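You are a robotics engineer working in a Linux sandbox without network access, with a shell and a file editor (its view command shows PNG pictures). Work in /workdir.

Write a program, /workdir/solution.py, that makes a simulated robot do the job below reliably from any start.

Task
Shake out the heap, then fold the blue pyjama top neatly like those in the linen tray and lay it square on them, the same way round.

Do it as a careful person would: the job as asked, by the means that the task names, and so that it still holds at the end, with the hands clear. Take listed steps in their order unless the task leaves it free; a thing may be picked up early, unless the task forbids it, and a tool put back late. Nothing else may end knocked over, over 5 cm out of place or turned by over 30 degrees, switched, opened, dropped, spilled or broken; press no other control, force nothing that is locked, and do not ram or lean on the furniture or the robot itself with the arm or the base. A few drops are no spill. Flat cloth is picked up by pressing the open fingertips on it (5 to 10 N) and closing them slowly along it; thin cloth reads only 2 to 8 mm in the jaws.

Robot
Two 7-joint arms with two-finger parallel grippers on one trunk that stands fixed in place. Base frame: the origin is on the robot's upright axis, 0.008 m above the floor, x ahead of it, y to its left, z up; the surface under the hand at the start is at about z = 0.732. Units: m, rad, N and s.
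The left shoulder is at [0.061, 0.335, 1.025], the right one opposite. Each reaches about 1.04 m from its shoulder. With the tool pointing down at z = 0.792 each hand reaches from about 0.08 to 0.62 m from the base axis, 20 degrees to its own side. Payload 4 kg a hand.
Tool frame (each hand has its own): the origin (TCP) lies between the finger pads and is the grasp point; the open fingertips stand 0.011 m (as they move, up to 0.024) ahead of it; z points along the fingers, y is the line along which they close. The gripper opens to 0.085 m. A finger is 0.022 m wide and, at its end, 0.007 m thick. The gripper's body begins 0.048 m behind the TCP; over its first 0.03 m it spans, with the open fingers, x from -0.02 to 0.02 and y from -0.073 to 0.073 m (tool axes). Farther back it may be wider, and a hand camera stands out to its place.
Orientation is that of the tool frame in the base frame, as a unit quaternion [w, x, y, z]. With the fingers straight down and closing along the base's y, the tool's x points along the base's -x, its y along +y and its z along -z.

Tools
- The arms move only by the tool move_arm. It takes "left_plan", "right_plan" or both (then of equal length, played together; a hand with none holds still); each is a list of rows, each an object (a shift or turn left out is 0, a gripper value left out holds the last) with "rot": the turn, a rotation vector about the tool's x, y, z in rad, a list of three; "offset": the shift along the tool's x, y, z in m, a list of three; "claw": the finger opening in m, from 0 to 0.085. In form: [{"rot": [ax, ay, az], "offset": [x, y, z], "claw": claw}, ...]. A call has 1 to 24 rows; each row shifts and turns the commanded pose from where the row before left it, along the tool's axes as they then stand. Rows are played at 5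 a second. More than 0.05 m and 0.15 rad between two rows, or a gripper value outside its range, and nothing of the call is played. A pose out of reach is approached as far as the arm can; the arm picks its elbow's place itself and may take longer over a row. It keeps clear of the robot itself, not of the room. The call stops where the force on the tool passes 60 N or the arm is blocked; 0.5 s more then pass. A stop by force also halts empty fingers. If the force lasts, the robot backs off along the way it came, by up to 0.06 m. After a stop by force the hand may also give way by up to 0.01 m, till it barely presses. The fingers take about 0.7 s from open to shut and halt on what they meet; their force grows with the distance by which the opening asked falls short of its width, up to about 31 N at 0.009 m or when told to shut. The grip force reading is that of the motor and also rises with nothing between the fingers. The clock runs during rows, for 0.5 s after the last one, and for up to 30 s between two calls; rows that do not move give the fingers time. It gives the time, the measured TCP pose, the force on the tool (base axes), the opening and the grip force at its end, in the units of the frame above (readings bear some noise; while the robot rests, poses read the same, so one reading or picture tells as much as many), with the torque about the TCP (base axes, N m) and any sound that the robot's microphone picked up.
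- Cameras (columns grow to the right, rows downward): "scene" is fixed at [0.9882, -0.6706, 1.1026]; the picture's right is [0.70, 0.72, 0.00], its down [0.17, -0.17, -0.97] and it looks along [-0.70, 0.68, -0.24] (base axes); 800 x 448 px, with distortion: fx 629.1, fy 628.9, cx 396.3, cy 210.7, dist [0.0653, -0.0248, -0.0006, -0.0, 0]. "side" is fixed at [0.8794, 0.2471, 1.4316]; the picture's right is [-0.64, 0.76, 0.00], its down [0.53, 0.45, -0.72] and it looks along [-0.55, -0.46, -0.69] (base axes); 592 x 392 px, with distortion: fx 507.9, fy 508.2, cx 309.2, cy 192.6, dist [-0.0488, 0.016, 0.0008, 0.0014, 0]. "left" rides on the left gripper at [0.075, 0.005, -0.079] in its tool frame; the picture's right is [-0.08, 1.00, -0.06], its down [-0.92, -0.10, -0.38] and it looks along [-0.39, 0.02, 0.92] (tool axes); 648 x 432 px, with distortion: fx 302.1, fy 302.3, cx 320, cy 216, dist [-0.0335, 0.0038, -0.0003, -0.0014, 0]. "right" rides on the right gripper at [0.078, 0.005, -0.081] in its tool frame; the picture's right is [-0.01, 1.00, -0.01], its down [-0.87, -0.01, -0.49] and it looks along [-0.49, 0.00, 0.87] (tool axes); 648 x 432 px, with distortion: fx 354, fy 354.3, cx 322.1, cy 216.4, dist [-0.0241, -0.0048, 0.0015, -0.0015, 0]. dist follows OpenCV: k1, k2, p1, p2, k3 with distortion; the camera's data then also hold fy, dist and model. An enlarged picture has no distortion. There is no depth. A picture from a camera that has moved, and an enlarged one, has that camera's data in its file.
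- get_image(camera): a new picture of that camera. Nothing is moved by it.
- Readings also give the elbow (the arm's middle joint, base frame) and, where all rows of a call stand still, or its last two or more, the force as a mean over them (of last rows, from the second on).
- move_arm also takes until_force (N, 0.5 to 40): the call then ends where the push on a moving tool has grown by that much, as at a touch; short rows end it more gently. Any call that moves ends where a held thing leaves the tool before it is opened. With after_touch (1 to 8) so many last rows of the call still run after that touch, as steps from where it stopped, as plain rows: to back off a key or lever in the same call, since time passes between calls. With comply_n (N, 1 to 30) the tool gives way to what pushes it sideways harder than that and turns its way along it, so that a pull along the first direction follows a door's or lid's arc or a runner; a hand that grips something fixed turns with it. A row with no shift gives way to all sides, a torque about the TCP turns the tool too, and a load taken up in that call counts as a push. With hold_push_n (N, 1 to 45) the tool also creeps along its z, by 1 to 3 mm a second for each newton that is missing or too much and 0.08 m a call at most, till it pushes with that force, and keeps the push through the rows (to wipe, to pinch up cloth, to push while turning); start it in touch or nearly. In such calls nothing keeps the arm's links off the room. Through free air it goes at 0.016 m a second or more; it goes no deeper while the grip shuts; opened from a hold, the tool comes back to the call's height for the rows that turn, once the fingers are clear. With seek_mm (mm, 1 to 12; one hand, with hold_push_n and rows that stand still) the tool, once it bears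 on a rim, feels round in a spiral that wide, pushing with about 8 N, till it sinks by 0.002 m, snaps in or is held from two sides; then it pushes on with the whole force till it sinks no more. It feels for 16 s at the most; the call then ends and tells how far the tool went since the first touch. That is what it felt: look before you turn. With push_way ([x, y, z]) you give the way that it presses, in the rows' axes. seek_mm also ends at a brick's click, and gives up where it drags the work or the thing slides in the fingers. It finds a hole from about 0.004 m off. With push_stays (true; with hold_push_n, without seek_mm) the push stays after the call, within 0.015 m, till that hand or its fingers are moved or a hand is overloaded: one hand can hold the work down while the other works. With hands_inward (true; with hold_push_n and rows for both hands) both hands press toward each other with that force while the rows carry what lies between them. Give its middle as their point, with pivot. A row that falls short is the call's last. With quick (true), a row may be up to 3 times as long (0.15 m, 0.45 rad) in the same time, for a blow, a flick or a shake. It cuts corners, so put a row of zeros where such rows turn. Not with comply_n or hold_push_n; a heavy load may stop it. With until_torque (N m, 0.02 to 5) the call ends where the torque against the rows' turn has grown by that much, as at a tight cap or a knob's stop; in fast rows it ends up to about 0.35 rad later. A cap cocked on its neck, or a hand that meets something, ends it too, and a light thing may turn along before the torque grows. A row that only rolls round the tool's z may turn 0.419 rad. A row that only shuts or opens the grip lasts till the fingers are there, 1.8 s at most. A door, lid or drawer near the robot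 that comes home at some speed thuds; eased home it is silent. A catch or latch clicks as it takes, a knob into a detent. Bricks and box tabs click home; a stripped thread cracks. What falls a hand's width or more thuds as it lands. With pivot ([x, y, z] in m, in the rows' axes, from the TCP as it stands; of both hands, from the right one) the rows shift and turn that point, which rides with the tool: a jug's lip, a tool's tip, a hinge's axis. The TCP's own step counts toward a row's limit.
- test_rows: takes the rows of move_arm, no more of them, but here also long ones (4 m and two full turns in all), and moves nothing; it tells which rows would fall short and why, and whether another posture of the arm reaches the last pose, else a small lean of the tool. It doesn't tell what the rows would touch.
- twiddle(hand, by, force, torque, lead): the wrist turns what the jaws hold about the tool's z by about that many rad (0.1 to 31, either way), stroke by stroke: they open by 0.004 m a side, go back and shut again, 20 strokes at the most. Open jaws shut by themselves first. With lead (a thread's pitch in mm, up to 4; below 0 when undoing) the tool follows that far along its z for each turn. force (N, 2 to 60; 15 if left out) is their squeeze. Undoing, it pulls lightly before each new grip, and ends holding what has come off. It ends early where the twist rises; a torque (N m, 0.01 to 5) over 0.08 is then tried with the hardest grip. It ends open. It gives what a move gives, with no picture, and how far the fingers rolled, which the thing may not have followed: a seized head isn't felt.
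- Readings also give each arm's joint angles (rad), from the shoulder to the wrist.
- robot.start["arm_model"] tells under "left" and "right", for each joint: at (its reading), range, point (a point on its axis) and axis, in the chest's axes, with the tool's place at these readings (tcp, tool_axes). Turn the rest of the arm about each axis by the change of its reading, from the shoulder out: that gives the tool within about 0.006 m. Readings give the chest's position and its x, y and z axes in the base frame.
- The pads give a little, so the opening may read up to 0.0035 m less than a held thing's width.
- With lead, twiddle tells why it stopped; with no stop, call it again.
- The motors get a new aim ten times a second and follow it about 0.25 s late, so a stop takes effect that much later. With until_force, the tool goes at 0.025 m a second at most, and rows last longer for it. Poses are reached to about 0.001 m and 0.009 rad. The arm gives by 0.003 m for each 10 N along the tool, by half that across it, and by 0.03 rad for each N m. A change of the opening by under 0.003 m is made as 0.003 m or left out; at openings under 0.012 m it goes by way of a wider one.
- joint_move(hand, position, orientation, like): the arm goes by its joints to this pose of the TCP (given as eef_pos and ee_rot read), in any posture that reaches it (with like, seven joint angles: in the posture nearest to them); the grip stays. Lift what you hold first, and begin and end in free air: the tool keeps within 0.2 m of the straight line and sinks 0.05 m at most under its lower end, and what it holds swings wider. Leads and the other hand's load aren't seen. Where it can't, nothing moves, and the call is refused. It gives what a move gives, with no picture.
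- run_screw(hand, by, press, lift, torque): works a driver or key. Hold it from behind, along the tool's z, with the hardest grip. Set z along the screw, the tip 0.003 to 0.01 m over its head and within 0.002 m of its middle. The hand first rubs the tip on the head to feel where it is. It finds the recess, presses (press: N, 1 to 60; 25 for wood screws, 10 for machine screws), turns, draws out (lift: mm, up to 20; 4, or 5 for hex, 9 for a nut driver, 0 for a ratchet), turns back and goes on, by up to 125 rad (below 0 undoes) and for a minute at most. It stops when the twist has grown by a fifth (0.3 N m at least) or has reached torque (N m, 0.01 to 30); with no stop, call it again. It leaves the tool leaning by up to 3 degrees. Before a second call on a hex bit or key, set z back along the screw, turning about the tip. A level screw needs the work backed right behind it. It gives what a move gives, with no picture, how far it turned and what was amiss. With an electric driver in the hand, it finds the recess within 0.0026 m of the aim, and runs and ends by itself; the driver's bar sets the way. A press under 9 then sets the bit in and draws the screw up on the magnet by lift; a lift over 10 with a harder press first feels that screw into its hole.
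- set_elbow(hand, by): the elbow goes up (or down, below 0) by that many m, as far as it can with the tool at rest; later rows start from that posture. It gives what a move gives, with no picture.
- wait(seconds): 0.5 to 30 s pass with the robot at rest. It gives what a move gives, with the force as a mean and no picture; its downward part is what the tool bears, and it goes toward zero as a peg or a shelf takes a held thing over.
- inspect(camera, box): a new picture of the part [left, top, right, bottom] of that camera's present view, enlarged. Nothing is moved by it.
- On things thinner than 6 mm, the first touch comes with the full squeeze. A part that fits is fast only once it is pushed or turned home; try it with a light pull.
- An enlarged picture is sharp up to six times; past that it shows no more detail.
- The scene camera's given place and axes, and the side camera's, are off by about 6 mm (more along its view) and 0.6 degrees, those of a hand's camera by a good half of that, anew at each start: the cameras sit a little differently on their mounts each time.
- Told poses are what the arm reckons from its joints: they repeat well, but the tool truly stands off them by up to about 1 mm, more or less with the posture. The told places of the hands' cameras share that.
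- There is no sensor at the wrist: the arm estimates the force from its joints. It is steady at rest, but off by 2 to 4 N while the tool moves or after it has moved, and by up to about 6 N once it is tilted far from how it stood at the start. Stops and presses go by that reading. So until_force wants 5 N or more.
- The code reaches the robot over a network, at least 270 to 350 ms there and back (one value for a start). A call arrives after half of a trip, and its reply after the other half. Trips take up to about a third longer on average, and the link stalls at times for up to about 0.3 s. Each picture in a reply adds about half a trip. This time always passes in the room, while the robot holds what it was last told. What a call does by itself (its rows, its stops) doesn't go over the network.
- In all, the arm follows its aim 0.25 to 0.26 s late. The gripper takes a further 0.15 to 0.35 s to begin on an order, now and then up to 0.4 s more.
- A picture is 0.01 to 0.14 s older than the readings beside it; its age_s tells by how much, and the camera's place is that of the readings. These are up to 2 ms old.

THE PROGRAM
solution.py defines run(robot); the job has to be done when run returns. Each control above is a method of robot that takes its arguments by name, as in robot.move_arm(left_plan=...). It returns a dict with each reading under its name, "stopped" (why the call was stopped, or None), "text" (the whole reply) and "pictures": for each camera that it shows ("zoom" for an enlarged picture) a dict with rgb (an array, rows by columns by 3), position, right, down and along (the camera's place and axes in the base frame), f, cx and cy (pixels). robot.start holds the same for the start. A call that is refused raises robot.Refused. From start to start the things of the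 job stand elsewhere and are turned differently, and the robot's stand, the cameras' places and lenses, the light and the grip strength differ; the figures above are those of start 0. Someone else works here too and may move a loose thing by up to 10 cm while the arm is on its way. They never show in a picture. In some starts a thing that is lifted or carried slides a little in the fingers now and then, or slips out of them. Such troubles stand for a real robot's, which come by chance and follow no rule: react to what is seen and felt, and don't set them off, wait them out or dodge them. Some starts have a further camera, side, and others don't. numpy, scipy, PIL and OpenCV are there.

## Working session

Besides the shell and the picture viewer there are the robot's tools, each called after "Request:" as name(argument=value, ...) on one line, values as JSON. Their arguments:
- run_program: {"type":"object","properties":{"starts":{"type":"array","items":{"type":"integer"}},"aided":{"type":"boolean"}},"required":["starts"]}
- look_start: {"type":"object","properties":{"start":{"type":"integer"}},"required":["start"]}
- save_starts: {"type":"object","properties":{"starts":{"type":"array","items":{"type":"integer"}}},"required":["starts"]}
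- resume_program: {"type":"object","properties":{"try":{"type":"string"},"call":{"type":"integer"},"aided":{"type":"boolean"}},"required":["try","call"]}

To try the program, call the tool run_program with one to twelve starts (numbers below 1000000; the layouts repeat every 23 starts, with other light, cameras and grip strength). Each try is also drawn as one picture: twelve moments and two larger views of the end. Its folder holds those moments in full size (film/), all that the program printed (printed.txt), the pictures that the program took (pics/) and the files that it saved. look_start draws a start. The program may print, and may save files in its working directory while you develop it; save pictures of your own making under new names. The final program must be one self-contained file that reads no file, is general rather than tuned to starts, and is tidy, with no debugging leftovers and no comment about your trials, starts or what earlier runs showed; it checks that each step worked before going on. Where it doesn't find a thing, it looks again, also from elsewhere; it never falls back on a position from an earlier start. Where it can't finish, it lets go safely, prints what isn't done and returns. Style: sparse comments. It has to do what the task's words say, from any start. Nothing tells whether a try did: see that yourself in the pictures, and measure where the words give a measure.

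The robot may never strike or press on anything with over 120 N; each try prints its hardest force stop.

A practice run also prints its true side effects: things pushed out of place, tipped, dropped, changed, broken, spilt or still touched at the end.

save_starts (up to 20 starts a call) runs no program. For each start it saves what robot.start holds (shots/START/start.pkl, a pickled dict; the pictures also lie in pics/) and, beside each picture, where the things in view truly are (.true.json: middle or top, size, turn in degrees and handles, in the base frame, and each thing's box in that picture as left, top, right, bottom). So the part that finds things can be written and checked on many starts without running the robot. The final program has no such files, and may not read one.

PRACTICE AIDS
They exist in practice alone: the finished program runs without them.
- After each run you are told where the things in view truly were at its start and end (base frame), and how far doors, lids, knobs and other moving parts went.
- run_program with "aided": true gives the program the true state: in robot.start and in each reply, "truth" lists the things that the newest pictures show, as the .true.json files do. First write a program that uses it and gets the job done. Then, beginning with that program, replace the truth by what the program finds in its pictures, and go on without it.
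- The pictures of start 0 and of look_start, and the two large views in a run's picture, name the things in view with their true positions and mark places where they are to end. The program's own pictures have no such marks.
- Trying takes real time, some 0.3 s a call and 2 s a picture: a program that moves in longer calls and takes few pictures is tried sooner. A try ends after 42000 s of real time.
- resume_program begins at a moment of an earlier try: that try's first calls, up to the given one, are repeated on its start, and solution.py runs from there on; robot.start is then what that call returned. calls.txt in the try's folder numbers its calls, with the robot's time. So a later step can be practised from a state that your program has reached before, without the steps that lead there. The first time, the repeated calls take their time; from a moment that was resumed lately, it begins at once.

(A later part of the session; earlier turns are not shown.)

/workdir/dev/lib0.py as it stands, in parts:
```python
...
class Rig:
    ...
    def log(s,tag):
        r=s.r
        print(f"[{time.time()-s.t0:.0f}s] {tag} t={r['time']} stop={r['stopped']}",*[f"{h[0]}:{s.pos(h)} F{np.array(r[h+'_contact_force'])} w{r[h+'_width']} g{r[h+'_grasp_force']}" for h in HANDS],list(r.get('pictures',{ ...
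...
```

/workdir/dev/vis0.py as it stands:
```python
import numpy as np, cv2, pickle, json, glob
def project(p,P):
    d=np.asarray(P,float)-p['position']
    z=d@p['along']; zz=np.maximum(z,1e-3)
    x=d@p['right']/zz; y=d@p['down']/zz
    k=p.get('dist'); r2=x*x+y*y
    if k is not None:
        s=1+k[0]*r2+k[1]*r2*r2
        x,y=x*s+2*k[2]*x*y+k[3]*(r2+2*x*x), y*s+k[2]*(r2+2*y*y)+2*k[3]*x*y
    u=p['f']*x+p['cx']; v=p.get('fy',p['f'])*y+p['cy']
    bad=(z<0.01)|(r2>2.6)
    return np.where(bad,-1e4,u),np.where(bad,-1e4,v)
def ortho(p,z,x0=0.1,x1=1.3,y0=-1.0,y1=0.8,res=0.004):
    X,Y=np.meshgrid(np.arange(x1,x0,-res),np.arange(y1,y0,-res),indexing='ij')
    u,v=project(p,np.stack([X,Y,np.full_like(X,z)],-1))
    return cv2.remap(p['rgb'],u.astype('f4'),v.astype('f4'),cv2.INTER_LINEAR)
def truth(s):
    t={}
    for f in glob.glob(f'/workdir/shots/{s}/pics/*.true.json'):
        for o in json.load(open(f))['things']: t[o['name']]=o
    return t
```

```bash
cd /workdir/dev; cat > t3.py <<'E'
from vis0 import *
np.set_printoptions(precision=2,suppress=True,linewidth=200)
ims=[]
for s in range(20):
    d=pickle.load(open(f'../shots/{s}/start.pkl','rb'));t=truth(s)
    c=np.array(t['blue pyjama top']['centre'])
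    for cam in ['left','right']:
        p=d['pictures'][cam]; im=cv2.GaussianBlur(p['rgb'].astype('f4'),(0,0),1)
        L=np.log(im+6); bg=L[...,2]-L[...,1]; gr=L[...,1]-L[...,0]
        def at(P,r):
            u,v=project(p,P); u=int(u);v=int(v)
            if not(r<u<648-r and r<v<432-r): return None
            sl=np.s_[v-r:v+r,u-r:u+r]; return np.array([np.median(bg[sl]),np.median(gr[sl]),np.median(im[sl][...,1]),bg[sl].std()])
        a=at(c+[-.02,0,.03],15);b=at(np.array([.46,0.1 if cam=='left' else -.2,.74]),8)
        if a is not None and b is not None and s<14: print(s,cam,a,b,(a-b)[:2])
        if cam=='left' and s<12: ims.append(cv2.resize(cv2.applyColorMap(np.clip((bg-b[0]+0.4*(gr-b[1]))*300+80,0,255).astype('u1'),cv2.COLORMAP_TURBO),(405,270)))
cv2.imwrite('../view/a.jpg',np.vstack([np.hstack(ims[i:i+4]) for i in range(0,12,4)]))
ims=[]
for s in [0,2,9,13]:
    ims.append(np.hstack([pickle.load(open(f,'rb'))[0]['rgb'][:,:,::-1] for f in sorted(glob.glob(f'../runs/003_start{s}/shot*'))]))
cv2.imwrite('../view/b.jpg',np.vstack(ims[:2]))
E
python3 t3.py
```

```text
0 left [  0.15   0.22 120.01   0.01] [ -0.08   0.07 145.88   0.  ] [0.23 0.16]
0 right [  0.25   0.2  121.99   0.05] [  0.02   0.06 142.35   0.  ] [0.23 0.15]
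1 left [  0.3    0.17 153.73   0.03] [  0.05   0.   198.88   0.  ] [0.25 0.17]
1 right [  0.24   0.23 142.77   0.02] [ -0.02   0.06 150.41   0.  ] [0.25 0.17]
2 left [  0.15   0.37 103.06   0.01] [ -0.08   0.18 180.87   0.  ] [0.23 0.19]
2 right [  0.28   0.31 109.4    0.01] [  0.04   0.11 144.87   0.  ] [0.24 0.2 ]
3 left [  0.2    0.2  138.63   0.01] [ -0.01   0.07 150.72   0.  ] [0.21 0.14]
3 right [  0.19   0.29 106.8    0.03] [ -0.05   0.11 114.16   0.  ] [0.24 0.18]
4 left [  0.15   0.32 146.99   0.01] [ -0.05   0.07 195.78   0.  ] [0.2  0.25]
4 right [  0.18   0.25 148.34   0.01] [ -0.01  -0.02 158.77   0.  ] [0.19 0.27]
5 left [  0.19   0.18 142.56   0.01] [  0.01  -0.03 209.32   0.  ] [0.18 0.21]
5 right [  0.14   0.22 160.47   0.03] [ -0.05   0.01 175.07   0.  ] [0.19 0.21]
6 left [  0.19   0.23 165.19   0.02] [ -0.09   0.08 168.25   0.  ] [0.28 0.15]
6 right [  0.23   0.35 159.52   0.01] [ -0.05   0.21 150.99   0.  ] [0.28 0.14]
7 left [  0.2    0.39 156.76   0.01] [ -0.04   0.18 162.12   0.  ] [0.24 0.21]
7 right [  0.25   0.26 133.4    0.02] [  0.01   0.05 106.81   0.  ] [0.24 0.22]
8 left [  0.2    0.24 172.07   0.01] [  0.02   0.02 172.3    0.  ] [0.18 0.22]
8 right [  0.08   0.22 149.62   0.01] [ -0.06  -0.02 113.63   0.  ] [0.15 0.24]
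9 left [  0.27   0.2  130.28   0.09] [ -0.05  -0.01 146.34   0.  ] [0.32 0.22]
9 right [  0.24   0.25 126.24   0.66] [ -0.01   0.17 168.47   0.  ] [0.24 0.08]
10 left [ -0.5   -0.11 202.81   0.23] [ -0.06   0.11 163.12   0.  ] [-0.44 -0.22]
10 right [  0.15   0.18 138.99   0.22] [  0.     0.02 129.8    0.01] [0.15 0.16]
11 left [  0.3    0.18 155.71   0.01] [  0.03   0.04 180.79   0.  ] [0.28 0.14]
11 right [  0.23   0.26 156.47   0.03] [ -0.01   0.14 154.25   0.  ] [0.24 0.12]
12 left [  0.16   0.27 168.35   0.02] [ -0.05   0.05 170.19   0.  ] [0.21 0.22]
12 right [  0.23   0.38 176.32   0.02] [ -0.01   0.11 137.63   0.01] [0.24 0.28]
13 left [  0.27   0.25 165.7    0.05] [  0.     0.06 191.96   0.  ] [0.26 0.18]
13 right [  0.23   0.15 147.52   0.38] [  0.02  -0.04 128.25   0.  ] [0.21 0.18]
```

View /workdir/view/a.jpg

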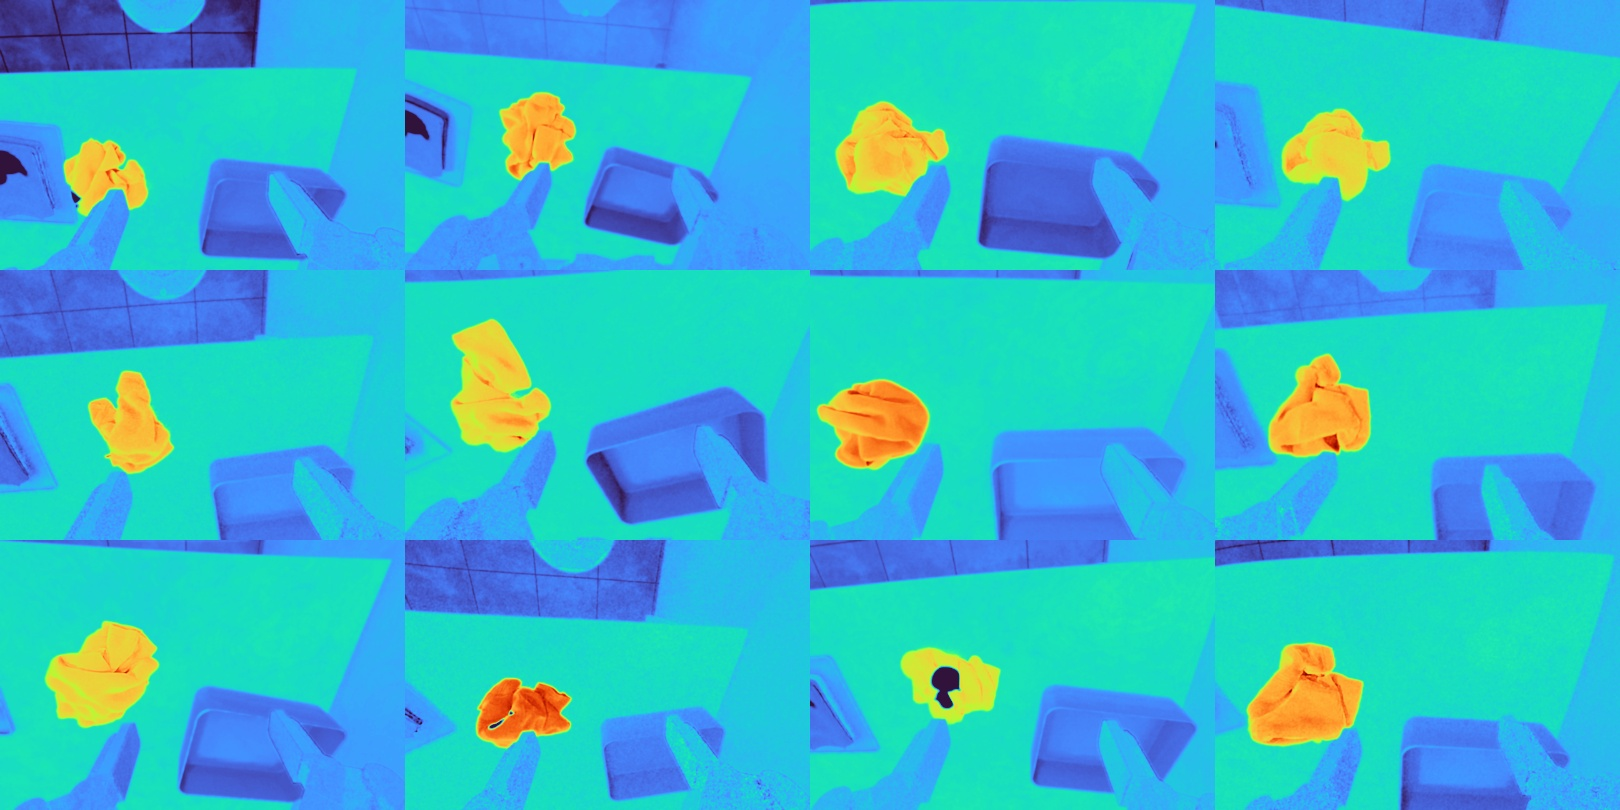

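View /workdir/view/b.jpg

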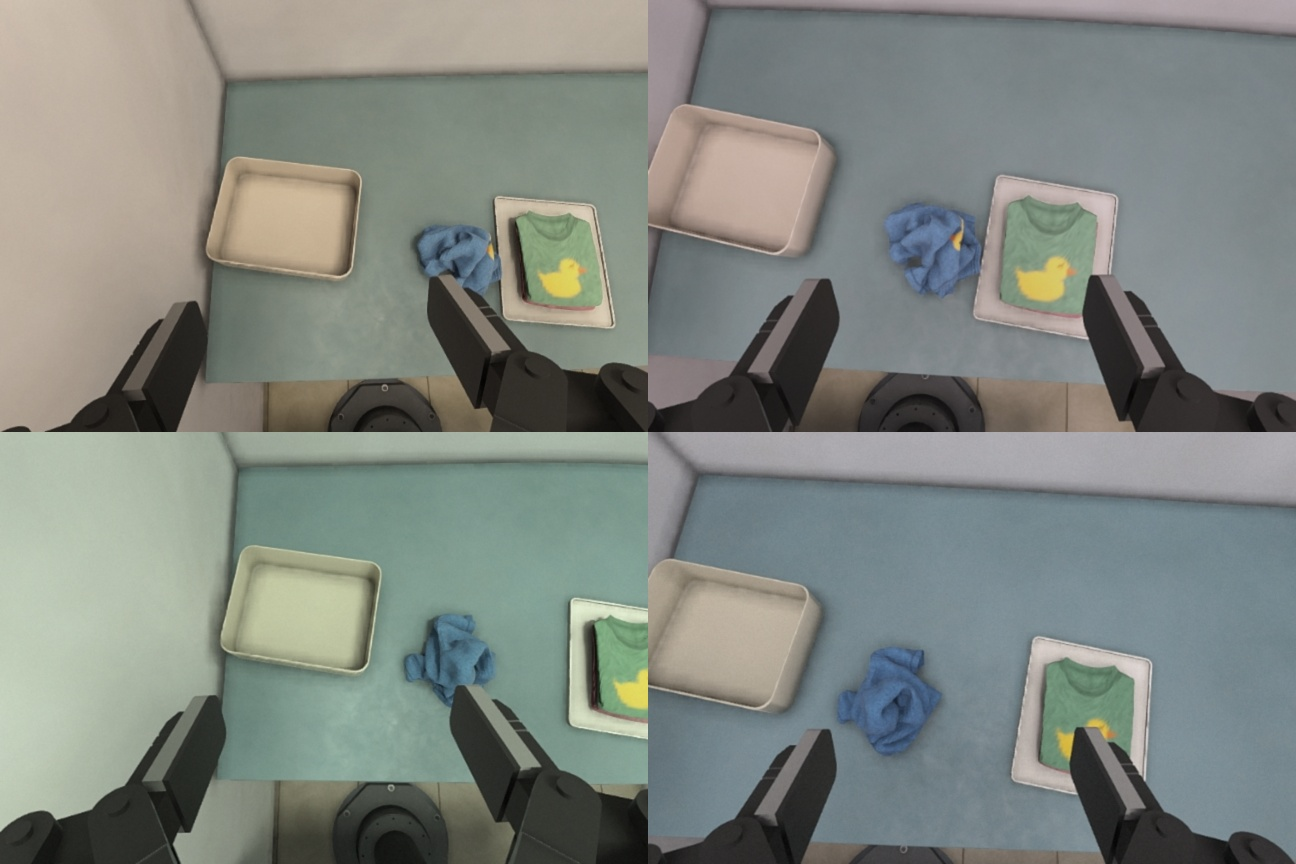

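```bash
cd /workdir/dev; cat > a_motion.py <<'E'
"""Shake out the blue pyjama top, fold it like those in the linen tray and lay it on them."""
from collections import namedtuple

import cv2
import numpy as np
from scipy import ndimage, optimize, spatial
from scipy.spatial.transform import Rotation

HANDS = ("left", "right")
OTHER = {"left": "right", "right": "left"}
SIDE = {"left": 1, "right": -1}
UP = np.array([0.0, 0.0, 1.0])
OPEN = 0.085

To = namedtuple("To", "pos rot claw", defaults=(None, None, None))


class Stuck(Exception):
    """A step that cannot be done."""


def unit(v):
    return np.asarray(v, float) / (np.linalg.norm(v) + 1e-12)


def dist(a, b):
    return float(np.linalg.norm(np.subtract(a, b)))


def at(xy, z):
    return np.array([xy[0], xy[1], z], float)


def way(degrees):
    return np.array([np.cos(np.radians(degrees)), np.sin(np.radians(degrees))])


def heading(v):
    return float(np.degrees(np.arctan2(v[1], v[0])))


def wrap(degrees, period=360):
    return (degrees + period / 2) % period - period / 2


def turn(v):
    return cv2.Rodrigues(np.asarray(v, float))[0]


def rotvec(rot):
    return Rotation.from_matrix(rot).as_rotvec()


def aim(head, tilt, spin=0.0):
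    """Tool axes: fingers tilted from straight down toward the heading, camera on that side."""
    h, t, s = np.radians([head, tilt, spin])
    return turn([0, 0, h]) @ turn([0, -t, 0]) @ np.diag([1.0, -1, -1]) @ turn([0, 0, s])


class Arm:
    def __init__(self, start, hand):
        model = start["arm_model"][hand]
        axes, chest = np.array(start["chest axes"]), np.array(start["chest position"])
        self.zero = np.array(model["at"])
        self.low, self.high = np.array(model["range"]).T
        self.points = np.array(model["point"]) @ axes + chest
        self.axes = np.array([unit(a) for a in model["axis"]]) @ axes
        self.tcp = np.array(model["tcp"]) @ axes + chest
        self.tool = (np.array(model["tool_axes"]) @ axes).T

    def forward(self, q):
        rot, shift, points, axes = np.eye(3), np.zeros(3), [], []
        for point, axis, angle in zip(self.points, self.axes, q - self.zero):
            points.append(rot @ point + shift)
            axes.append(rot @ axis)
            rot = rot @ turn(axis * angle)
            shift = points[-1] - rot @ point
        return rot @ self.tcp + shift, rot @ self.tool, np.array(points), np.array(axes)

    def solve(self, q, pos, rot, rounds=30):
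        """The joints nearest to q for a pose, and by how much they miss it."""
        q = np.array(q, float)
        for _ in range(rounds):
            p, r, points, axes = self.forward(q)
            miss = np.r_[pos - p, rotvec(rot @ r.T)]
            if np.abs(miss).max() < 1e-3:
                break
            jac = np.vstack([np.cross(axes, p - points).T, axes.T])
            dq = jac.T @ np.linalg.solve(jac @ jac.T + 1e-4 * np.eye(6), miss)
            q = np.clip(q + dq * min(1, 0.3 / np.abs(dq).max()), self.low, self.high)
        return q, np.abs(miss).max()


class Body:
    """Both arms, moved by poses in the base frame."""

    def __init__(self, robot):
        self.robot = robot
        self.state = robot.start
        self.arms = {hand: Arm(robot.start, hand) for hand in HANDS}

    def pos(self, hand):
        return np.array(self.state[hand + "_eef_pos"], float)

    def rot(self, hand):
        return Rotation.from_quat(np.roll(self.state[hand + "_ee_rot"], -1)).as_matrix()

    def width(self, hand):
        return self.state[hand + "_width"]

    def force(self, hand):
        return np.array(self.state[hand + "_contact_force"], float)

    def joints(self, hand):
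        return np.array(self.state[hand + "_joint angles"], float)

    def call(self, name, **arguments):
        reply = getattr(self.robot, name)(**arguments)
        self.state = {**self.state, **reply}
        return reply

    def go(self, *legs, **options):
        """Play legs, each {hand: To, "step": m a row, "rows": at least}. False if stopped."""
        hands = [hand for hand in HANDS if any(hand in leg for leg in legs)]
        pose = {hand: (self.pos(hand), self.rot(hand)) for hand in hands}
        plans = {hand: [] for hand in hands}
        quick = False
        for leg in legs:
            step, count, moves = leg.get("step", 0.048), leg.get("rows", 1), {}
            for hand in hands:
                to, (p, r) = leg.get(hand, To()), pose[hand]
                shift = np.zeros(3) if to.pos is None else to.pos - p
                twist = np.zeros(3) if to.rot is None else rotvec(r.T @ to.rot)
                size = max(np.linalg.norm(shift) / step, np.linalg.norm(twist) / max(3 * step, 0.1))
                count = max(count, int(np.ceil(size)))
                moves[hand] = shift, twist, to.claw
            quick |= step > 0.05
            for hand, (shift, twist, claw) in moves.items():
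                p, r = pose[hand]
                for _ in range(count):
                    row = {"offset": (r.T @ shift / count).tolist(), "rot": (twist / count).tolist()}
                    plans[hand].append(row if claw is None else {**row, "claw": float(claw)})
                    r = r @ turn(twist / count)
                pose[hand] = p + shift, r
        if quick:
            options["quick"] = True
        for first in range(0, len(plans[hands[0]]), 24):
            part = {hand + "_plan": plans[hand][first:first + 24] for hand in hands}
            if self.call("move_arm", **part, **options)["stopped"]:
                return False
        return True

    def unwind(self, hand, pos, rot):
        """Go to a pose with the elbow up and the wrist in the middle of its range."""
        arm = self.arms[hand]
        wrist = pos - 0.31 * rot[:, 2] - arm.points[1]
        swing = -SIDE[hand] * np.radians(heading(wrist))
        like, _ = arm.solve([swing, 0.3, 0, 1.2, 0, 1.2, 0], pos, rot)
        quat = np.roll(Rotation.from_matrix(rot).as_quat(), 1)
        self.call("joint_move", hand=hand, position=pos.tolist(), orientation=quat.tolist(), like=like.tolist())
E
cat > b_view.py <<'E'


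def disc(radius):
    return cv2.getStructuringElement(cv2.MORPH_ELLIPSE, (2 * radius + 1, 2 * radius + 1))


def morph(mask, operation, radius):
    return cv2.morphologyEx(mask.astype(np.uint8), operation, disc(radius)) > 0


def largest(mask):
    labels, count = ndimage.label(mask)
    return labels == 1 + np.argmax(np.bincount(labels.ravel())[1:]) if count else mask


class View:
    """A picture with its camera. Tints are log(B/G) and log(G/R), less those of the table top."""

    def __init__(self, picture, table_tint=(0.0, 0.0)):
        self.rgb = np.asarray(picture["rgb"])
        self.origin = np.array(picture["position"], float)
        self.axes = np.array([picture[name] for name in ("right", "down", "along")], float)
        self.lens = np.array([[picture["f"], 0, picture["cx"]],
                              [0, picture.get("fy", picture["f"]), picture["cy"]], [0, 0, 1]], float)
        self.warp = np.array(picture.get("dist", np.zeros(5)), float)
        smooth = cv2.GaussianBlur(self.rgb.astype(np.float32), (0, 0), 0.9)
        logs = np.log(smooth + 6)
        self.tint = np.dstack([logs[..., 2] - logs[..., 1], logs[..., 1] - logs[..., 0]]) - np.float32(table_tint)
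        self.light = smooth.max(axis=2)

    def pixels(self, points):
        local = (np.asarray(points, float) - self.origin) @ self.axes.T
        x, y = (local[..., i] / np.maximum(local[..., 2], 1e-4) for i in (0, 1))
        k1, k2, p1, p2 = self.warp[:4]
        r2 = x * x + y * y
        gain = 1 + k1 * r2 + k2 * r2 * r2
        bent = np.stack([x * gain + 2 * p1 * x * y + p2 * (r2 + 2 * x * x),
                         y * gain + 2 * p2 * x * y + p1 * (r2 + 2 * y * y)], -1)
        return np.where((r2 < 2.8)[..., None], bent * np.diag(self.lens)[:2] + self.lens[:2, 2], -1e4)

    def rays(self, pixels):
        flat = cv2.undistortPoints(np.array(pixels, float).reshape(-1, 1, 2), self.lens, self.warp)[:, 0]
        return np.c_[flat, np.ones(len(flat))] @ self.axes

    def on_plane(self, pixels, point, normal=UP):
        rays = self.rays(pixels)
        return self.origin + rays * ((point - self.origin) @ normal / (rays @ normal))[:, None]

    def blue(self):
        return (self.tint[..., 0] + 0.4 * self.tint[..., 1] > 0.13) & (self.light > 25)

    def yellow(self):
        return (self.tint[..., 0] + self.tint[..., 1] < -0.55) & (self.tint[..., 0] < -0.2) & (self.light > 60)

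    def garment(self):
        blue = morph(self.blue(), cv2.MORPH_OPEN, 1)
        return largest(blue)
E
cat > z_dev.py <<'E'


import time as _time, pickle as _pickle
np.set_printoptions(precision=3,suppress=True,linewidth=250)
class _Spy:
    def __init__(s,robot):
        s.r=robot; s.Refused=robot.Refused; s.start=dict(robot.start); s.n=0; s.t0=_time.time(); s.things={}; s.f=open('log.txt','w')
        s.note(robot.start)
    def note(s,r):
        t=r.get('truth')
        if isinstance(t,dict): t=t.get('things')
        for o in t or []: s.things[o['name']]=o
    def __getattr__(s,name):
        def f(**kw):
            r=getattr(s.r,name)(**kw); s.n+=1; s.note(r)
            line=f"#{s.n} [{_time.time()-s.t0:.0f}s] t={r.get('time')} {name} "+' '.join(f'{k}={len(v) if k.endswith("plan") else v}' for k,v in kw.items() if k not in('like','orientation','position'))
            for c,p in r.get('pictures',{}).items():
                q=dict(p); q['rgb']=cv2.imencode('.png',p['rgb'])[1]
                _pickle.dump((q,r.get('truth'),{k:v for k,v in r.items() if k not in('pictures','truth','text')}),open(f'shot_{s.n:03d}_{kw.get("camera",c)}.pkl','wb'))
            if name not in('get_image','inspect','test_rows'):
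                for h in HANDS:
                    if h+'_plan' in kw or kw.get('hand')==h or name=='wait':
                        line+=f" | {h[0].upper()} {np.array(r[h+'_eef_pos'])} F{np.array(r[h+'_contact_force'])} w{r[h+'_width']*1000:.1f} ey{r[h+'_elbow'][1]:.2f} q{np.round(r[h+'_joint angles'],1)}"
                for l in r['text'].split('\n'):
                    if not l.startswith(('left_','right_','time','chest','left joints allow','right joints allow','truth','stops so')): line+='\n      !! '+l[:200]
            s.f.write(line+'\n'); s.f.flush()
            return r
        return f
_run=run
_print=print
def run(robot):
    global print, SPY
    SPY=_Spy(robot)
    def print(*a):
        _print('   >>',*a,file=SPY.f,flush=True)
    try: _run(SPY)
    except Exception:
        import traceback; print(traceback.format_exc()); _print(traceback.format_exc()[-400:])
    _print('real',round(_time.time()-SPY.t0))
E
cat > e3.py <<'E'

def run(robot):
    b=Body(robot)
    for h in ('right','left'): b.unwind(h,np.array([.6,.2*SIDE[h],1.25]),aim(0,30))
    for h in HANDS: b.call('get_image',camera=h)
    def T():
        o=robot.things['blue pyjama top']; print('truth',o['own_corners'],o['neck'],o['lies_open']); return o
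    o=T(); c=np.array(o['centre'])
    hang=np.array([.75,-.06])
    h='right'
    b.go({h:To(at(c,o['top_z']+.06),aim(20,15),0.05),'step':.1},{h:To(at(c,o['top_z']-.035))},{h:To(claw=0)})
    for k in range(3):
        g=OTHER[h]
        Rg=aim(-35*SIDE[g],85); d=Rg[:,2]
        b.go({h:To(at(hang,1.5),aim(-25*SIDE[h],85)),g:To(np.array([.55,.25*SIDE[g]-.06,1.32]),aim(-40*SIDE[g],75),OPEN),'step':.08})
        b.go(*[{h:To(at(hang,z)),'step':.14} for z in (1.38,1.38,1.5,1.5,1.38,1.38,1.5,1.5)])
        for i in range(3): b.call('get_image',camera=g); o=T()
        b.call('get_image',camera='side')
        C=np.array(o['own_corners']); i=C[:,2].argmin(); print('dists',np.linalg.norm(C-b.pos(h),axis=1),dist(o['neck'],b.pos(h)),'take',i)
        b.go({g:To(C[i]+UP*.02-d*.10,Rg),'step':.1})
        b.call('get_image',camera=g); o=T(); C=np.array(o['own_corners'])
        b.go({g:To(C[i]+UP*.02+d*.005,Rg)})
        b.call('get_image',camera=g)
        b.go({g:To(claw=0)})
        if b.width(g)<0.0008: print('missed'); return
        if k==2: break
        b.go({h:To(at(hang+[-.05,.2*SIDE[h]],1.35)),g:To(at(hang,1.35)),'step':.08},{h:To(claw=OPEN)})
    L=dist(b.pos(h),b.pos(g))
    b.go({**{a:To(np.array([.6,-.06+SIDE[a]*L/2,1.2]),aim(-25*SIDE[a],60)) for a in HANDS},'step':.08})
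    for c in ('scene','side','left','right'): b.call('get_image',camera=c)
    T()
E
cat a_motion.py b_view.py e3.py z_dev.py > ../solution.py
```

```text
(no output)
```

Request:
run_program(starts=[0,1,2,3,4,5,6,7,8,9,10,13], aided=true)

```text
start 0: the program ran to its end; ended at 82 s after 40 calls; force stops 1, the hardest at 60 N; side effects: pj top is still touched; picture: runs/004_start0/film.png
truly, at the start (base frame, m): blue pyjama top middle [0.64, -0.132, 0.763], its own corners (two of the hem, then the upper outer ends) [[0.722, -0.093, 0.733], [0.621, -0.112, 0.733], [0.549, -0.107, 0.733], [0.67, -0.189, 0.733]], the middle of its top edge [0.547, -0.151, 0.738], 19% lying open; folded green pyjama top middle [0.614, -0.355, 0.768], turned -100.0 degrees; folded pink pyjama top middle [0.611, -0.369, 0.747], turned -102.0 degrees; linen tray middle [0.612, -0.36, 0.737], turned -101.0 degrees
truly, at the end (base frame, m): blue pyjama top middle [0.636, 0.082, 0.783], its own corners (two of the hem, then the upper outer ends) [[0.594, 0.139, 0.79], [0.649, 0.148, 0.81], [0.607, 0.093, 0.733], [0.673, 0.02, 0.733]], the middle of its top edge [0.601, 0.066, 0.745], 14% lying open; wash tub middle [0.77, 0.261, 0.777], turned -103.0 degrees; folded green pyjama top middle [0.614, -0.355, 0.768], turned -100.0 degrees
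real 1427

start 1: the program ran to its end; ended at 84 s after 40 calls; force stops 3, the hardest at 78 N; side effects: pj basket is still touched; picture: runs/004_start1/film.png
truly, at the start (base frame, m): blue pyjama top middle [0.591, -0.058, 0.773], its own corners (two of the hem, then the upper outer ends) [[0.508, -0.096, 0.744], [0.53, -0.057, 0.744], [0.557, 0.04, 0.748], [0.648, -0.113, 0.745]], the middle of its top edge [0.619, 0.013, 0.759], 22% lying open; folded green pyjama top middle [0.601, -0.392, 0.779], turned -112.0 degrees; folded pink pyjama top middle [0.596, -0.396, 0.758], turned -115.0 degrees; linen tray middle [0.598, -0.396, 0.748], turned -114.0 degrees
truly, at the end (base frame, m): blue pyjama top middle [0.699, -0.001, 0.761], its own corners (two of the hem, then the upper outer ends) [[0.807, 0.032, 0.747], [0.728, 0.024, 0.744], [0.657, -0.096, 0.744], [0.711, 0.055, 0.777]], the middle of its top edge [0.557, 0.029, 0.744], 28% lying open; wash tub middle [0.837, 0.209, 0.788], turned -106.0 degrees
real 1077

start 2: the program ran to its end; ended at 68 s after 28 calls; force stops 0; side effects: pj top is still touched; picture: runs/004_start2/film.png
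truly, at the start (base frame, m): blue pyjama top middle [0.649, -0.071, 0.767], its own corners (two of the hem, then the upper outer ends) [[0.652, -0.124, 0.738], [0.636, -0.078, 0.739], [0.651, 0.036, 0.74], [0.734, -0.121, 0.738]], the middle of its top edge [0.613, -0.029, 0.769], 20% lying open; folded green pyjama top middle [0.619, -0.458, 0.773], turned -101.0 degrees; folded pink pyjama top middle [0.616, -0.472, 0.752], turned -103.0 degrees; wash tub middle [0.774, 0.263, 0.782], turned -102.0 degrees; linen tray middle [0.617, -0.463, 0.742], turned -102.0 degrees
truly, at the end (base frame, m): blue pyjama top middle [0.643, -0.054, 0.756], its own corners (two of the hem, then the upper outer ends) [[0.743, -0.148, 0.757], [0.611, -0.186, 0.752], [0.495, -0.025, 0.746], [0.762, -0.051, 0.738]], the middle of its top edge [0.559, 0.028, 0.745], 29% lying open; wash tub middle [0.782, 0.253, 0.782], turned -100.0 degrees; folded green pyjama top middle [0.619, -0.458, 0.773], turned -101.0 degrees; linen tray middle [0.617, -0.463, 0.742], turned -102.0 degrees
real 961

start 3: the program ran to its end; ended at 67 s after 28 calls; force stops 0; side effects: none; picture: runs/004_start3/film.png
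truly, at the start (base frame, m): blue pyjama top middle [0.63, -0.088, 0.774], its own corners (two of the hem, then the upper outer ends) [[0.634, -0.141, 0.744], [0.621, -0.09, 0.744], [0.647, 0.022, 0.75], [0.704, -0.124, 0.743]], the middle of its top edge [0.595, -0.059, 0.788], 19% lying open; folded green pyjama top middle [0.635, -0.352, 0.778], turned -94.0 degrees; folded pink pyjama top middle [0.633, -0.362, 0.757], turned -97.0 degrees; linen tray middle [0.633, -0.357, 0.748], turned -96.0 degrees
truly, at the end (base frame, m): blue pyjama top middle [0.579, -0.017, 0.767], its own corners (two of the hem, then the upper outer ends) [[0.564, -0.131, 0.744], [0.714, -0.029, 0.745], [0.603, -0.055, 0.743], [0.526, 0.148, 0.746]], the middle of its top edge [0.604, -0.003, 0.745], 25% lying open; wash tub middle [0.799, 0.239, 0.787], turned -99.0 degrees; folded green pyjama top middle [0.635, -0.352, 0.778], turned -94.0 degrees; folded pink pyjama top middle [0.633, -0.362, 0.757], turned -97.0 degrees; linen tray middle [0.633, -0.357, 0.748], turned -96.0 degrees
real 950

start 4: the program ran to its end; ended at 94 s after 45 calls; force stops 0; side effects: pj top is still touched; picture: runs/004_start4/film.png
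truly, at the start (base frame, m): blue pyjama top middle [0.589, -0.024, 0.767], its own corners (two of the hem, then the upper outer ends) [[0.644, 0.014, 0.74], [0.575, -0.023, 0.74], [0.522, -0.119, 0.74], [0.468, -0.039, 0.745]], the middle of its top edge [0.604, -0.049, 0.784], 21% lying open; folded green pyjama top middle [0.608, -0.401, 0.775], turned -88.0 degrees; folded pink pyjama top middle [0.609, -0.408, 0.754], turned -90.0 degrees
truly, at the end (base frame, m): blue pyjama top middle [0.598, 0.284, 0.863], its own corners (two of the hem, then the upper outer ends) [[0.599, 0.338, 1.115], [0.504, 0.358, 0.899], [0.561, 0.295, 0.74], [0.532, 0.331, 0.804]], the middle of its top edge [0.634, 0.144, 0.753], 21% lying open; folded green pyjama top middle [0.608, -0.401, 0.775], turned -88.0 degrees; folded pink pyjama top middle [0.609, -0.408, 0.754], turned -90.0 degrees
real 1278

start 5: the program ran to its end; ended at 67 s after 28 calls; force stops 0; side effects: none; picture: runs/004_start5/film.png
truly, at the start (base frame, m): blue pyjama top middle [0.625, -0.078, 0.774], its own corners (two of the hem, then the upper outer ends) [[0.719, -0.053, 0.751], [0.628, -0.063, 0.751], [0.476, -0.03, 0.75], [0.7, -0.138, 0.75]], the middle of its top edge [0.53, -0.063, 0.755], 25% lying open; folded green pyjama top middle [0.676, -0.424, 0.785], turned -65.0 degrees; folded pink pyjama top middle [0.679, -0.433, 0.764], turned -68.0 degrees; linen tray middle [0.677, -0.429, 0.755], turned -67.0 degrees; wash tub middle [0.771, 0.28, 0.794], turned -72.0 degrees
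truly, at the end (base frame, m): blue pyjama top middle [0.702, -0.058, 0.769], its own corners (two of the hem, then the upper outer ends) [[0.688, -0.181, 0.751], [0.795, -0.123, 0.751], [0.687, -0.099, 0.75], [0.654, 0.039, 0.75]], the middle of its top edge [0.614, -0.088, 0.775], 27% lying open
real 901

start 6: the program ran to its end; ended at 103 s after 45 calls; force stops 0; side effects: pj top is still touched; picture: runs/004_start6/film.png
truly, at the start (base frame, m): blue pyjama top middle [0.644, -0.067, 0.757], its own corners (two of the hem, then the upper outer ends) [[0.588, -0.1, 0.732], [0.65, -0.102, 0.732], [0.727, -0.142, 0.741], [0.62, -0.011, 0.732]], the middle of its top edge [0.748, -0.123, 0.736], 19% lying open; folded green pyjama top middle [0.664, -0.447, 0.767], turned -93.0 degrees; wash tub middle [0.786, 0.307, 0.776], turned -88.0 degrees; folded pink pyjama top middle [0.662, -0.458, 0.746], turned -96.0 degrees; linen tray middle [0.663, -0.452, 0.736], turned -94.0 degrees
truly, at the end (base frame, m): blue pyjama top middle [0.614, 0.12, 0.98], its own corners (two of the hem, then the upper outer ends) [[0.503, 0.133, 0.94], [0.655, 0.085, 0.756], [0.591, 0.118, 0.774], [0.593, 0.135, 1.186]], the middle of its top edge [0.573, 0.172, 1.011], 14% lying open
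real 1361

start 7: the program ran to its end; ended at 70 s after 28 calls; force stops 0; side effects: none; picture: runs/004_start7/film.png
truly, at the start (base frame, m): blue pyjama top middle [0.603, -0.003, 0.78], its own corners (two of the hem, then the upper outer ends) [[0.588, 0.056, 0.749], [0.609, 0.018, 0.75], [0.638, -0.035, 0.749], [0.489, -0.003, 0.749]], the middle of its top edge [0.64, -0.055, 0.767], 20% lying open; folded green pyjama top middle [0.645, -0.318, 0.784], turned -78.0 degrees; folded pink pyjama top middle [0.648, -0.322, 0.763], turned -80.0 degrees; linen tray middle [0.645, -0.323, 0.754], turned -79.0 degrees
truly, at the end (base frame, m): blue pyjama top middle [0.64, -0.044, 0.77], its own corners (two of the hem, then the upper outer ends) [[0.604, -0.174, 0.759], [0.621, -0.182, 0.755], [0.528, 0.003, 0.749], [0.527, -0.067, 0.749]], the middle of its top edge [0.644, -0.011, 0.75], 24% lying open
real 706

start 8: the program ran to its end; ended at 93 s after 45 calls; force stops 1, the hardest at 62 N; side effects: pj top is still touched; picture: runs/004_start8/film.png
truly, at the start (base frame, m): blue pyjama top middle [0.607, -0.061, 0.758], its own corners (two of the hem, then the upper outer ends) [[0.616, 0.003, 0.732], [0.6, -0.072, 0.756], [0.555, 0.029, 0.732], [0.681, -0.171, 0.732]], the middle of its top edge [0.513, -0.033, 0.732], 21% lying open; folded green pyjama top middle [0.563, -0.381, 0.767], turned -101.0 degrees; folded pink pyjama top middle [0.559, -0.395, 0.746], turned -103.0 degrees; linen tray middle [0.561, -0.385, 0.736], turned -102.0 degrees; wash tub middle [0.806, 0.237, 0.776], turned -106.0 degrees
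truly, at the end (base frame, m): blue pyjama top middle [0.585, 0.314, 0.857], its own corners (two of the hem, then the upper outer ends) [[0.647, 0.253, 0.849], [0.593, 0.313, 1.138], [0.581, 0.292, 0.793], [0.576, 0.205, 0.757]], the middle of its top edge [0.602, 0.358, 0.747], 14% lying open; folded green pyjama top middle [0.563, -0.381, 0.767], turned -101.0 degrees
real 1319

start 9: the program ran to its end; ended at 59 s after 28 calls; force stops 0; side effects: none; picture: runs/004_start9/film.png
truly, at the start (base frame, m): blue pyjama top middle [0.631, -0.132, 0.771], its own corners (two of the hem, then the upper outer ends) [[0.7, -0.181, 0.74], [0.673, -0.129, 0.739], [0.619, -0.02, 0.739], [0.614, -0.217, 0.739]], the middle of its top edge [0.621, -0.182, 0.74], 22% lying open; folded green pyjama top middle [0.584, -0.491, 0.774], turned -68.0 degrees; folded pink pyjama top middle [0.585, -0.503, 0.753], turned -71.0 degrees; linen tray middle [0.584, -0.496, 0.743], turned -69.0 degrees
truly, at the end (base frame, m): blue pyjama top middle [0.732, -0.094, 0.754], its own corners (two of the hem, then the upper outer ends) [[0.838, -0.169, 0.74], [0.73, -0.024, 0.777], [0.767, 0.041, 0.741], [0.718, -0.233, 0.739]], the middle of its top edge [0.824, -0.084, 0.747], 28% lying open
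real 730

start 10: the program ran to its end; ended at 92 s after 45 calls; force stops 2, the hardest at 81 N; side effects: pj top is still touched; picture: runs/004_start10/film.png
truly, at the start (base frame, m): blue pyjama top middle [0.609, -0.024, 0.777], its own corners (two of the hem, then the upper outer ends) [[0.57, -0.015, 0.748], [0.643, -0.002, 0.748], [0.679, -0.015, 0.751], [0.59, 0.066, 0.748]], the middle of its top edge [0.692, -0.022, 0.765], 20% lying open
truly, at the end (base frame, m): blue pyjama top middle [0.566, 0.324, 1.065], its own corners (two of the hem, then the upper outer ends) [[0.475, 0.324, 1.038], [0.6, 0.229, 1.011], [0.599, 0.329, 0.939], [0.614, 0.282, 0.939]], the middle of its top edge [0.552, 0.424, 0.987], 15% lying open; wash tub middle [0.755, 0.329, 0.792], turned -98.0 degrees; folded green pyjama top middle [0.696, -0.407, 0.783], turned -85.0 degrees; folded pink pyjama top middle [0.695, -0.415, 0.762], turned -88.0 degrees
real 1393

start 13: the program ran to its end; ended at 65 s after 28 calls; force stops 1, the hardest at 101 N; side effects: pj top is still touched; picture: runs/004_start13/film.png
truly, at the start (base frame, m): blue pyjama top middle [0.652, 0.081, 0.765], its own corners (two of the hem, then the upper outer ends) [[0.706, 0.095, 0.745], [0.689, 0.119, 0.732], [0.573, 0.104, 0.732], [0.718, 0.125, 0.732]], the middle of its top edge [0.675, 0.059, 0.735], 16% lying open; folded green pyjama top middle [0.705, -0.36, 0.767], turned -105.0 degrees; folded pink pyjama top middle [0.7, -0.364, 0.746], turned -107.0 degrees; linen tray middle [0.703, -0.364, 0.736], turned -106.0 degrees; wash tub middle [0.766, 0.39, 0.776], turned -84.0 degrees
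truly, at the end (base frame, m): blue pyjama top middle [0.744, -0.071, 0.746], its own corners (two of the hem, then the upper outer ends) [[0.867, -0.016, 0.732], [0.79, 0.029, 0.732], [0.581, 0.022, 0.739], [0.807, -0.204, 0.732]], the middle of its top edge [0.768, -0.046, 0.756], 35% lying open; folded green pyjama top middle [0.705, -0.36, 0.767], turned -105.0 degrees; linen tray middle [0.703, -0.364, 0.736], turned -106.0 degrees; wash tub middle [0.766, 0.39, 0.776], turned -84.0 degrees
real 805
```

```bash
cd /workdir; grep -v "get_image" runs/004_start6/log.txt | cut -c1-260 | awk '!/truth/ || (c++%4==0)'; grep -h "dists" runs/004*/log.txt | cut -c1-70
```

```text
#1 [7s] t=8.6 joint_move hand=right | R [ 0.6  -0.2   1.25] F[1.6 1.5 0.6] w85.2 ey-0.30 q[ 0.4  0.2  0.   1.1  0.2  1.3 -0.3]
#2 [15s] t=17.6 joint_move hand=left | L [0.6  0.2  1.25] F[ 0.5 -2.1  0.5] w85.2 ey0.30 q[ 0.4  0.2  0.1  1.1  0.1  1.3 -0.3]
   >> truth [[0.588, -0.1, 0.732], [0.65, -0.102, 0.732], [0.727, -0.142, 0.741], [0.62, -0.011, 0.732]] [0.748, -0.123, 0.736] 0.19
#5 [143s] t=23.6 move_arm right_plan=7 quick=True | R [ 0.643 -0.066  0.787] F[-2.1  1.5  1.8] w4.8 ey-0.20 q[ 0.4  0.9 -0.   1.4  0.1  0.6 -0.1]
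#6 [235s] t=27.5 move_arm left_plan=10 right_plan=10 quick=True | L [0.551 0.19  1.32 ] F[ 2.1 -2.1  1.7] w85.2 ey0.40 q[ 0.9 -0.2  0.8  1.8 -1.1  0.7  1.4] | R [ 0.751 -0.06   1.499] F[ 2.3  2.1 -0.3] w4.5 ey-0.31 q[ 0.2  0.3 -0.2  0.9 -0.1  0.4  0.1]
#7 [332s] t=32.0 move_arm right_plan=8 quick=True | R [ 0.751 -0.06   1.499] F[0.4 0.8 0.4] w4.5 ey-0.30 q[ 0.2  0.3 -0.2  0.9 -0.1  0.4  0.1]
   >> dists [0.205 0.115 0.109 0.311] 0.15864737627833633 take 3
#12 [454s] t=37.4 move_arm left_plan=3 quick=True | L [0.72  0.038 1.226] F[ 1.7 -1.5  3.7] w85.2 ey0.17 q[ 0.9  0.5  1.   1.8 -2.3  0.8  2.1]
   >> truth [[0.716, -0.109, 1.304], [0.8, -0.075, 1.396], [0.782, -0.143, 1.438], [0.802, -0.018, 1.196]] [0.861, -0.119, 1.4] 0.14
#14 [503s] t=39.5 move_arm left_plan=3 | L [ 0.806 -0.02   1.215] F[-0.1 -1.1  3.1] w85.2 ey0.13 q[ 0.8  0.7  0.9  1.4 -2.4  0.7  1.9]
#16 [711s] t=46.7 move_arm left_plan=1 | L [ 0.807 -0.021  1.216] F[ 0.2 -1.3  3.4] w2.4 ey0.13 q[ 0.8  0.7  0.9  1.4 -2.3  0.7  1.9]
#17 [851s] t=51.0 move_arm left_plan=5 right_plan=5 quick=True | L [ 0.75  -0.061  1.35 ] F[ 0.3 -1.2  2.5] w2.4 ey0.16 q[ 1.   0.5  0.9  1.3 -1.8  0.5  1.5] | R [ 0.7   -0.259  1.349] F[ 1.5  2.4 -0.5] w84.9 ey-0.52 q[-1.1  0.5 -1.5  1.6 -0.6  0.   1.1]
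#18 [907s] t=54.1 move_arm left_plan=5 right_plan=5 quick=True | L [0.55  0.189 1.32 ] F[ 1.7 -0.6  2.9] w85.2 ey0.41 q[ 0.9 -0.2  0.9  1.8 -1.1  0.6  1.4] | R [ 0.75  -0.062  1.502] F[1.3 2.4 1.4] w84.9 ey-0.30 q[ 0.2  0.3 -0.2  0.9 -0.1  0.4  0.2]
#19 [961s] t=58.6 move_arm right_plan=8 quick=True | R [ 0.75  -0.058  1.498] F[1.4 1.  0.3] w84.9 ey-0.30 q[ 0.3  0.3 -0.1  0.9 -0.1  0.4  0.2]
   >> dists [0.347 0.216 0.114 0.403] 0.25697081546354644 take 3
#24 [1008s] t=64.2 move_arm left_plan=4 quick=True | L [0.723 0.001 1.129] F[ 0.6 -1.5  1.1] w85.2 ey0.10 q[ 1.   0.7  1.   1.9 -2.6  1.   2.2]
   >> truth [[0.702, -0.058, 1.154], [0.741, -0.126, 1.293], [0.726, -0.101, 1.395], [0.805, -0.057, 1.099]] [0.859, -0.153, 1.285] 0.13
#26 [1028s] t=67.1 move_arm left_plan=3 | L [ 0.81  -0.06   1.116] F[ 1.1 -2.5  1.6] w85.2 ey0.08 q[ 0.9  0.9  0.9  1.5 -2.6  0.8  2.1]
#28 [1069s] t=71.7 move_arm left_plan=1 | L [ 0.809 -0.059  1.117] F[ 1.2 -2.5  1.9] w2.7 ey0.08 q[ 0.9  0.9  0.9  1.5 -2.6  0.8  2.1]
#29 [1106s] t=74.3 move_arm left_plan=5 right_plan=5 quick=True | L [ 0.751 -0.06   1.351] F[ 1.3 -1.1  1.9] w2.7 ey0.17 q[ 0.9  0.5  0.8  1.3 -1.8  0.5  1.5] | R [ 0.699 -0.26   1.35 ] F[ 1.3  2.1 -0.5] w84.9 ey-0.51 q[-1.1  0.5 -1.5  1.6 -0.7  0.   1.2]
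#30 [1147s] t=77.5 move_arm left_plan=5 right_plan=5 quick=True | L [0.549 0.19  1.32 ] F[ 0.6 -0.8  1.9] w85.2 ey0.40 q[ 0.9 -0.2  0.9  1.8 -1.1  0.7  1.4] | R [ 0.75  -0.062  1.501] F[1.8 3.2 2.4] w84.9 ey-0.30 q[ 0.3  0.3 -0.1  0.9 -0.2  0.4  0.2]
#31 [1194s] t=82.1 move_arm right_plan=8 quick=True | R [ 0.75  -0.058  1.499] F[ 2.3  2.  -0.2] w84.9 ey-0.30 q[ 0.3  0.3 -0.1  0.9 -0.2  0.4  0.2]
   >> dists [0.355 0.214 0.126 0.406] 0.2520474955241572 take 3
#36 [1234s] t=87.8 move_arm left_plan=4 quick=True | L [ 0.712 -0.005  1.126] F[ 1.6 -1.2  2.8] w85.2 ey0.10 q[ 1.   0.7  1.   1.9 -2.6  1.   2.3]
   >> truth [[0.697, -0.077, 1.149], [0.734, -0.111, 1.293], [0.738, -0.117, 1.389], [0.792, -0.062, 1.096]] [0.849, -0.128, 1.278] 0.13
#38 [1252s] t=90.6 move_arm left_plan=3 | L [ 0.796 -0.065  1.116] F[ 0.9 -1.5  2.8] w85.2 ey0.07 q[ 0.9  0.9  0.9  1.5 -2.7  0.8  2.1]
#40 [1295s] t=97.0 move_arm left_plan=1 | L [ 0.796 -0.065  1.116] F[ 0.9 -1.5  2.9] w3.6 ey0.07 q[ 0.9  0.9  0.9  1.5 -2.7  0.8  2.1]
#41 [1332s] t=100.7 move_arm left_plan=5 right_plan=5 quick=True | L [0.6   0.133 1.198] F[ 1.6 -0.9 -0.1] w3.6 ey0.33 q[ 1.   0.   0.8  1.9 -0.6  0.3  0.7] | R [ 0.602 -0.254  1.199] F[1.9 2.2 0.2] w84.9 ey-0.34 q[-0.4  0.  -0.3  1.9 -1.1  0.6  1.3]
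   >> dists [0.276 0.135 0.141 0.303] 0.1316554594386424 take 3
   >> dists [0.769 0.769 0.768 0.726] 0.7764469202720815 take 2
   >> dists [0.415 0.51  0.513 0.345] 0.42196825709998603 take 2
   >> dists [0.225 0.189 0.134 0.228] 0.09009933407079099 take 0
   >> dists [0.709 0.754 0.762 0.75 ] 0.7853159746242273 take 2
   >> dists [0.764 0.762 0.762 0.739] 0.7852828343979003 take 0
   >> dists [0.306 0.3   0.098 0.162] 0.08954479326013319 take 0
   >> dists [0.754 0.732 0.754 0.757] 0.7540727617411996 take 2
   >> dists [0.774 0.743 0.78  0.753] 0.7968387415280459 take 3
   >> dists [0.102 0.272 0.3   0.146] 0.15714878300515092 take 2
   >> dists [0.777 0.781 0.776 0.782] 0.739621362590346 take 0
   >> dists [0.272 0.245 0.188 0.173] 0.09473061807039997 take 0
   >> dists [0.747 0.764 0.807 0.763] 0.8042899788011785 take 3
   >> dists [0.28  0.235 0.187 0.149] 0.10821002726180232 take 0
   >> dists [0.782 0.756 0.771 0.814] 0.7709535135142715 take 2
   >> dists [0.324 0.225 0.158 0.163] 0.04146070428731284 take 0
   >> dists [0.34  0.542 0.703 0.589] 0.6946183484475486 take 2
   >> dists [0.197 0.444 0.645 0.503] 0.6142670917442998 take 2
   >> dists [0.158 0.089 0.195 0.23 ] 0.1207835253666658 take 3
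   >> dists [0.759 0.751 0.752 0.76 ] 0.7363601292845777 take 2
   >> dists [0.205 0.115 0.109 0.311] 0.15864737627833633 take 3
   >> dists [0.347 0.216 0.114 0.403] 0.25697081546354644 take 3
   >> dists [0.355 0.214 0.126 0.406] 0.2520474955241572 take 3
   >> dists [0.255 0.266 0.23  0.222] 0.14420180304004518 take 1
   >> dists [0.764 0.766 0.785 0.783] 0.758775520163902 take 2
   >> dists [0.145 0.062 0.17  0.245] 0.16367483007475528 take 3
   >> dists [0.193 0.198 0.323 0.329] 0.36883222473097427 take 2
   >> dists [0.768 0.746 0.759 0.757] 0.7963786097077195 take 0
   >> dists [0.176 0.261 0.241 0.184] 0.14000217855447825 take 1
   >> dists [0.773 0.725 0.767 0.782] 0.7575988516358773 take 3
```

```bash
cd /workdir/dev; cat > sh.py <<'E'
import sys,glob,pickle,cv2,numpy as np,os
def load(f):
    p,t,r=pickle.load(open(f,'rb')); p['rgb']=cv2.imdecode(p['rgb'],1)
    if isinstance(t,dict): t=t['things']
    return p,{o['name']:o for o in t or []},r
def sheet(ims,cols,out='/workdir/view/a.jpg'):
    H=max(i.shape[0] for i in ims);W=max(i.shape[1] for i in ims)
    ims=[np.pad(i,((0,H-i.shape[0]),(0,W-i.shape[1]),(0,0))) for i in ims]
    while len(ims)%cols: ims.append(ims[0]*0)
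    cv2.imwrite(out,np.vstack([np.hstack(ims[i:i+cols]) for i in range(0,len(ims),cols)]),[1,88])
if __name__=='__main__':
    cols=int(sys.argv[1]);w=int(sys.argv[2]);ims=[]
    for f in sys.argv[3:]:
        im=load(f)[0]['rgb'][:,:,::-1] if f.endswith('pkl') else cv2.imread(f)
        im=cv2.resize(im,(w,w*im.shape[0]//im.shape[1]),interpolation=cv2.INTER_AREA)
        cv2.putText(im,f.split('start')[-1].replace('shot_','')[:-4],(3,14),0,.5,(0,0,255),1)
        ims.append(im)
    sheet(ims,cols)
E
python3 sh.py 5 360 $(ls ../runs/004_start6/shot* | sed -n '3p;6,8p;9p;12,14p;15p;18,24p') $(ls ../runs/004_start4/shot* | sed -n '3p;9p;13p;15p;19p')
```

```text
(no output)
```

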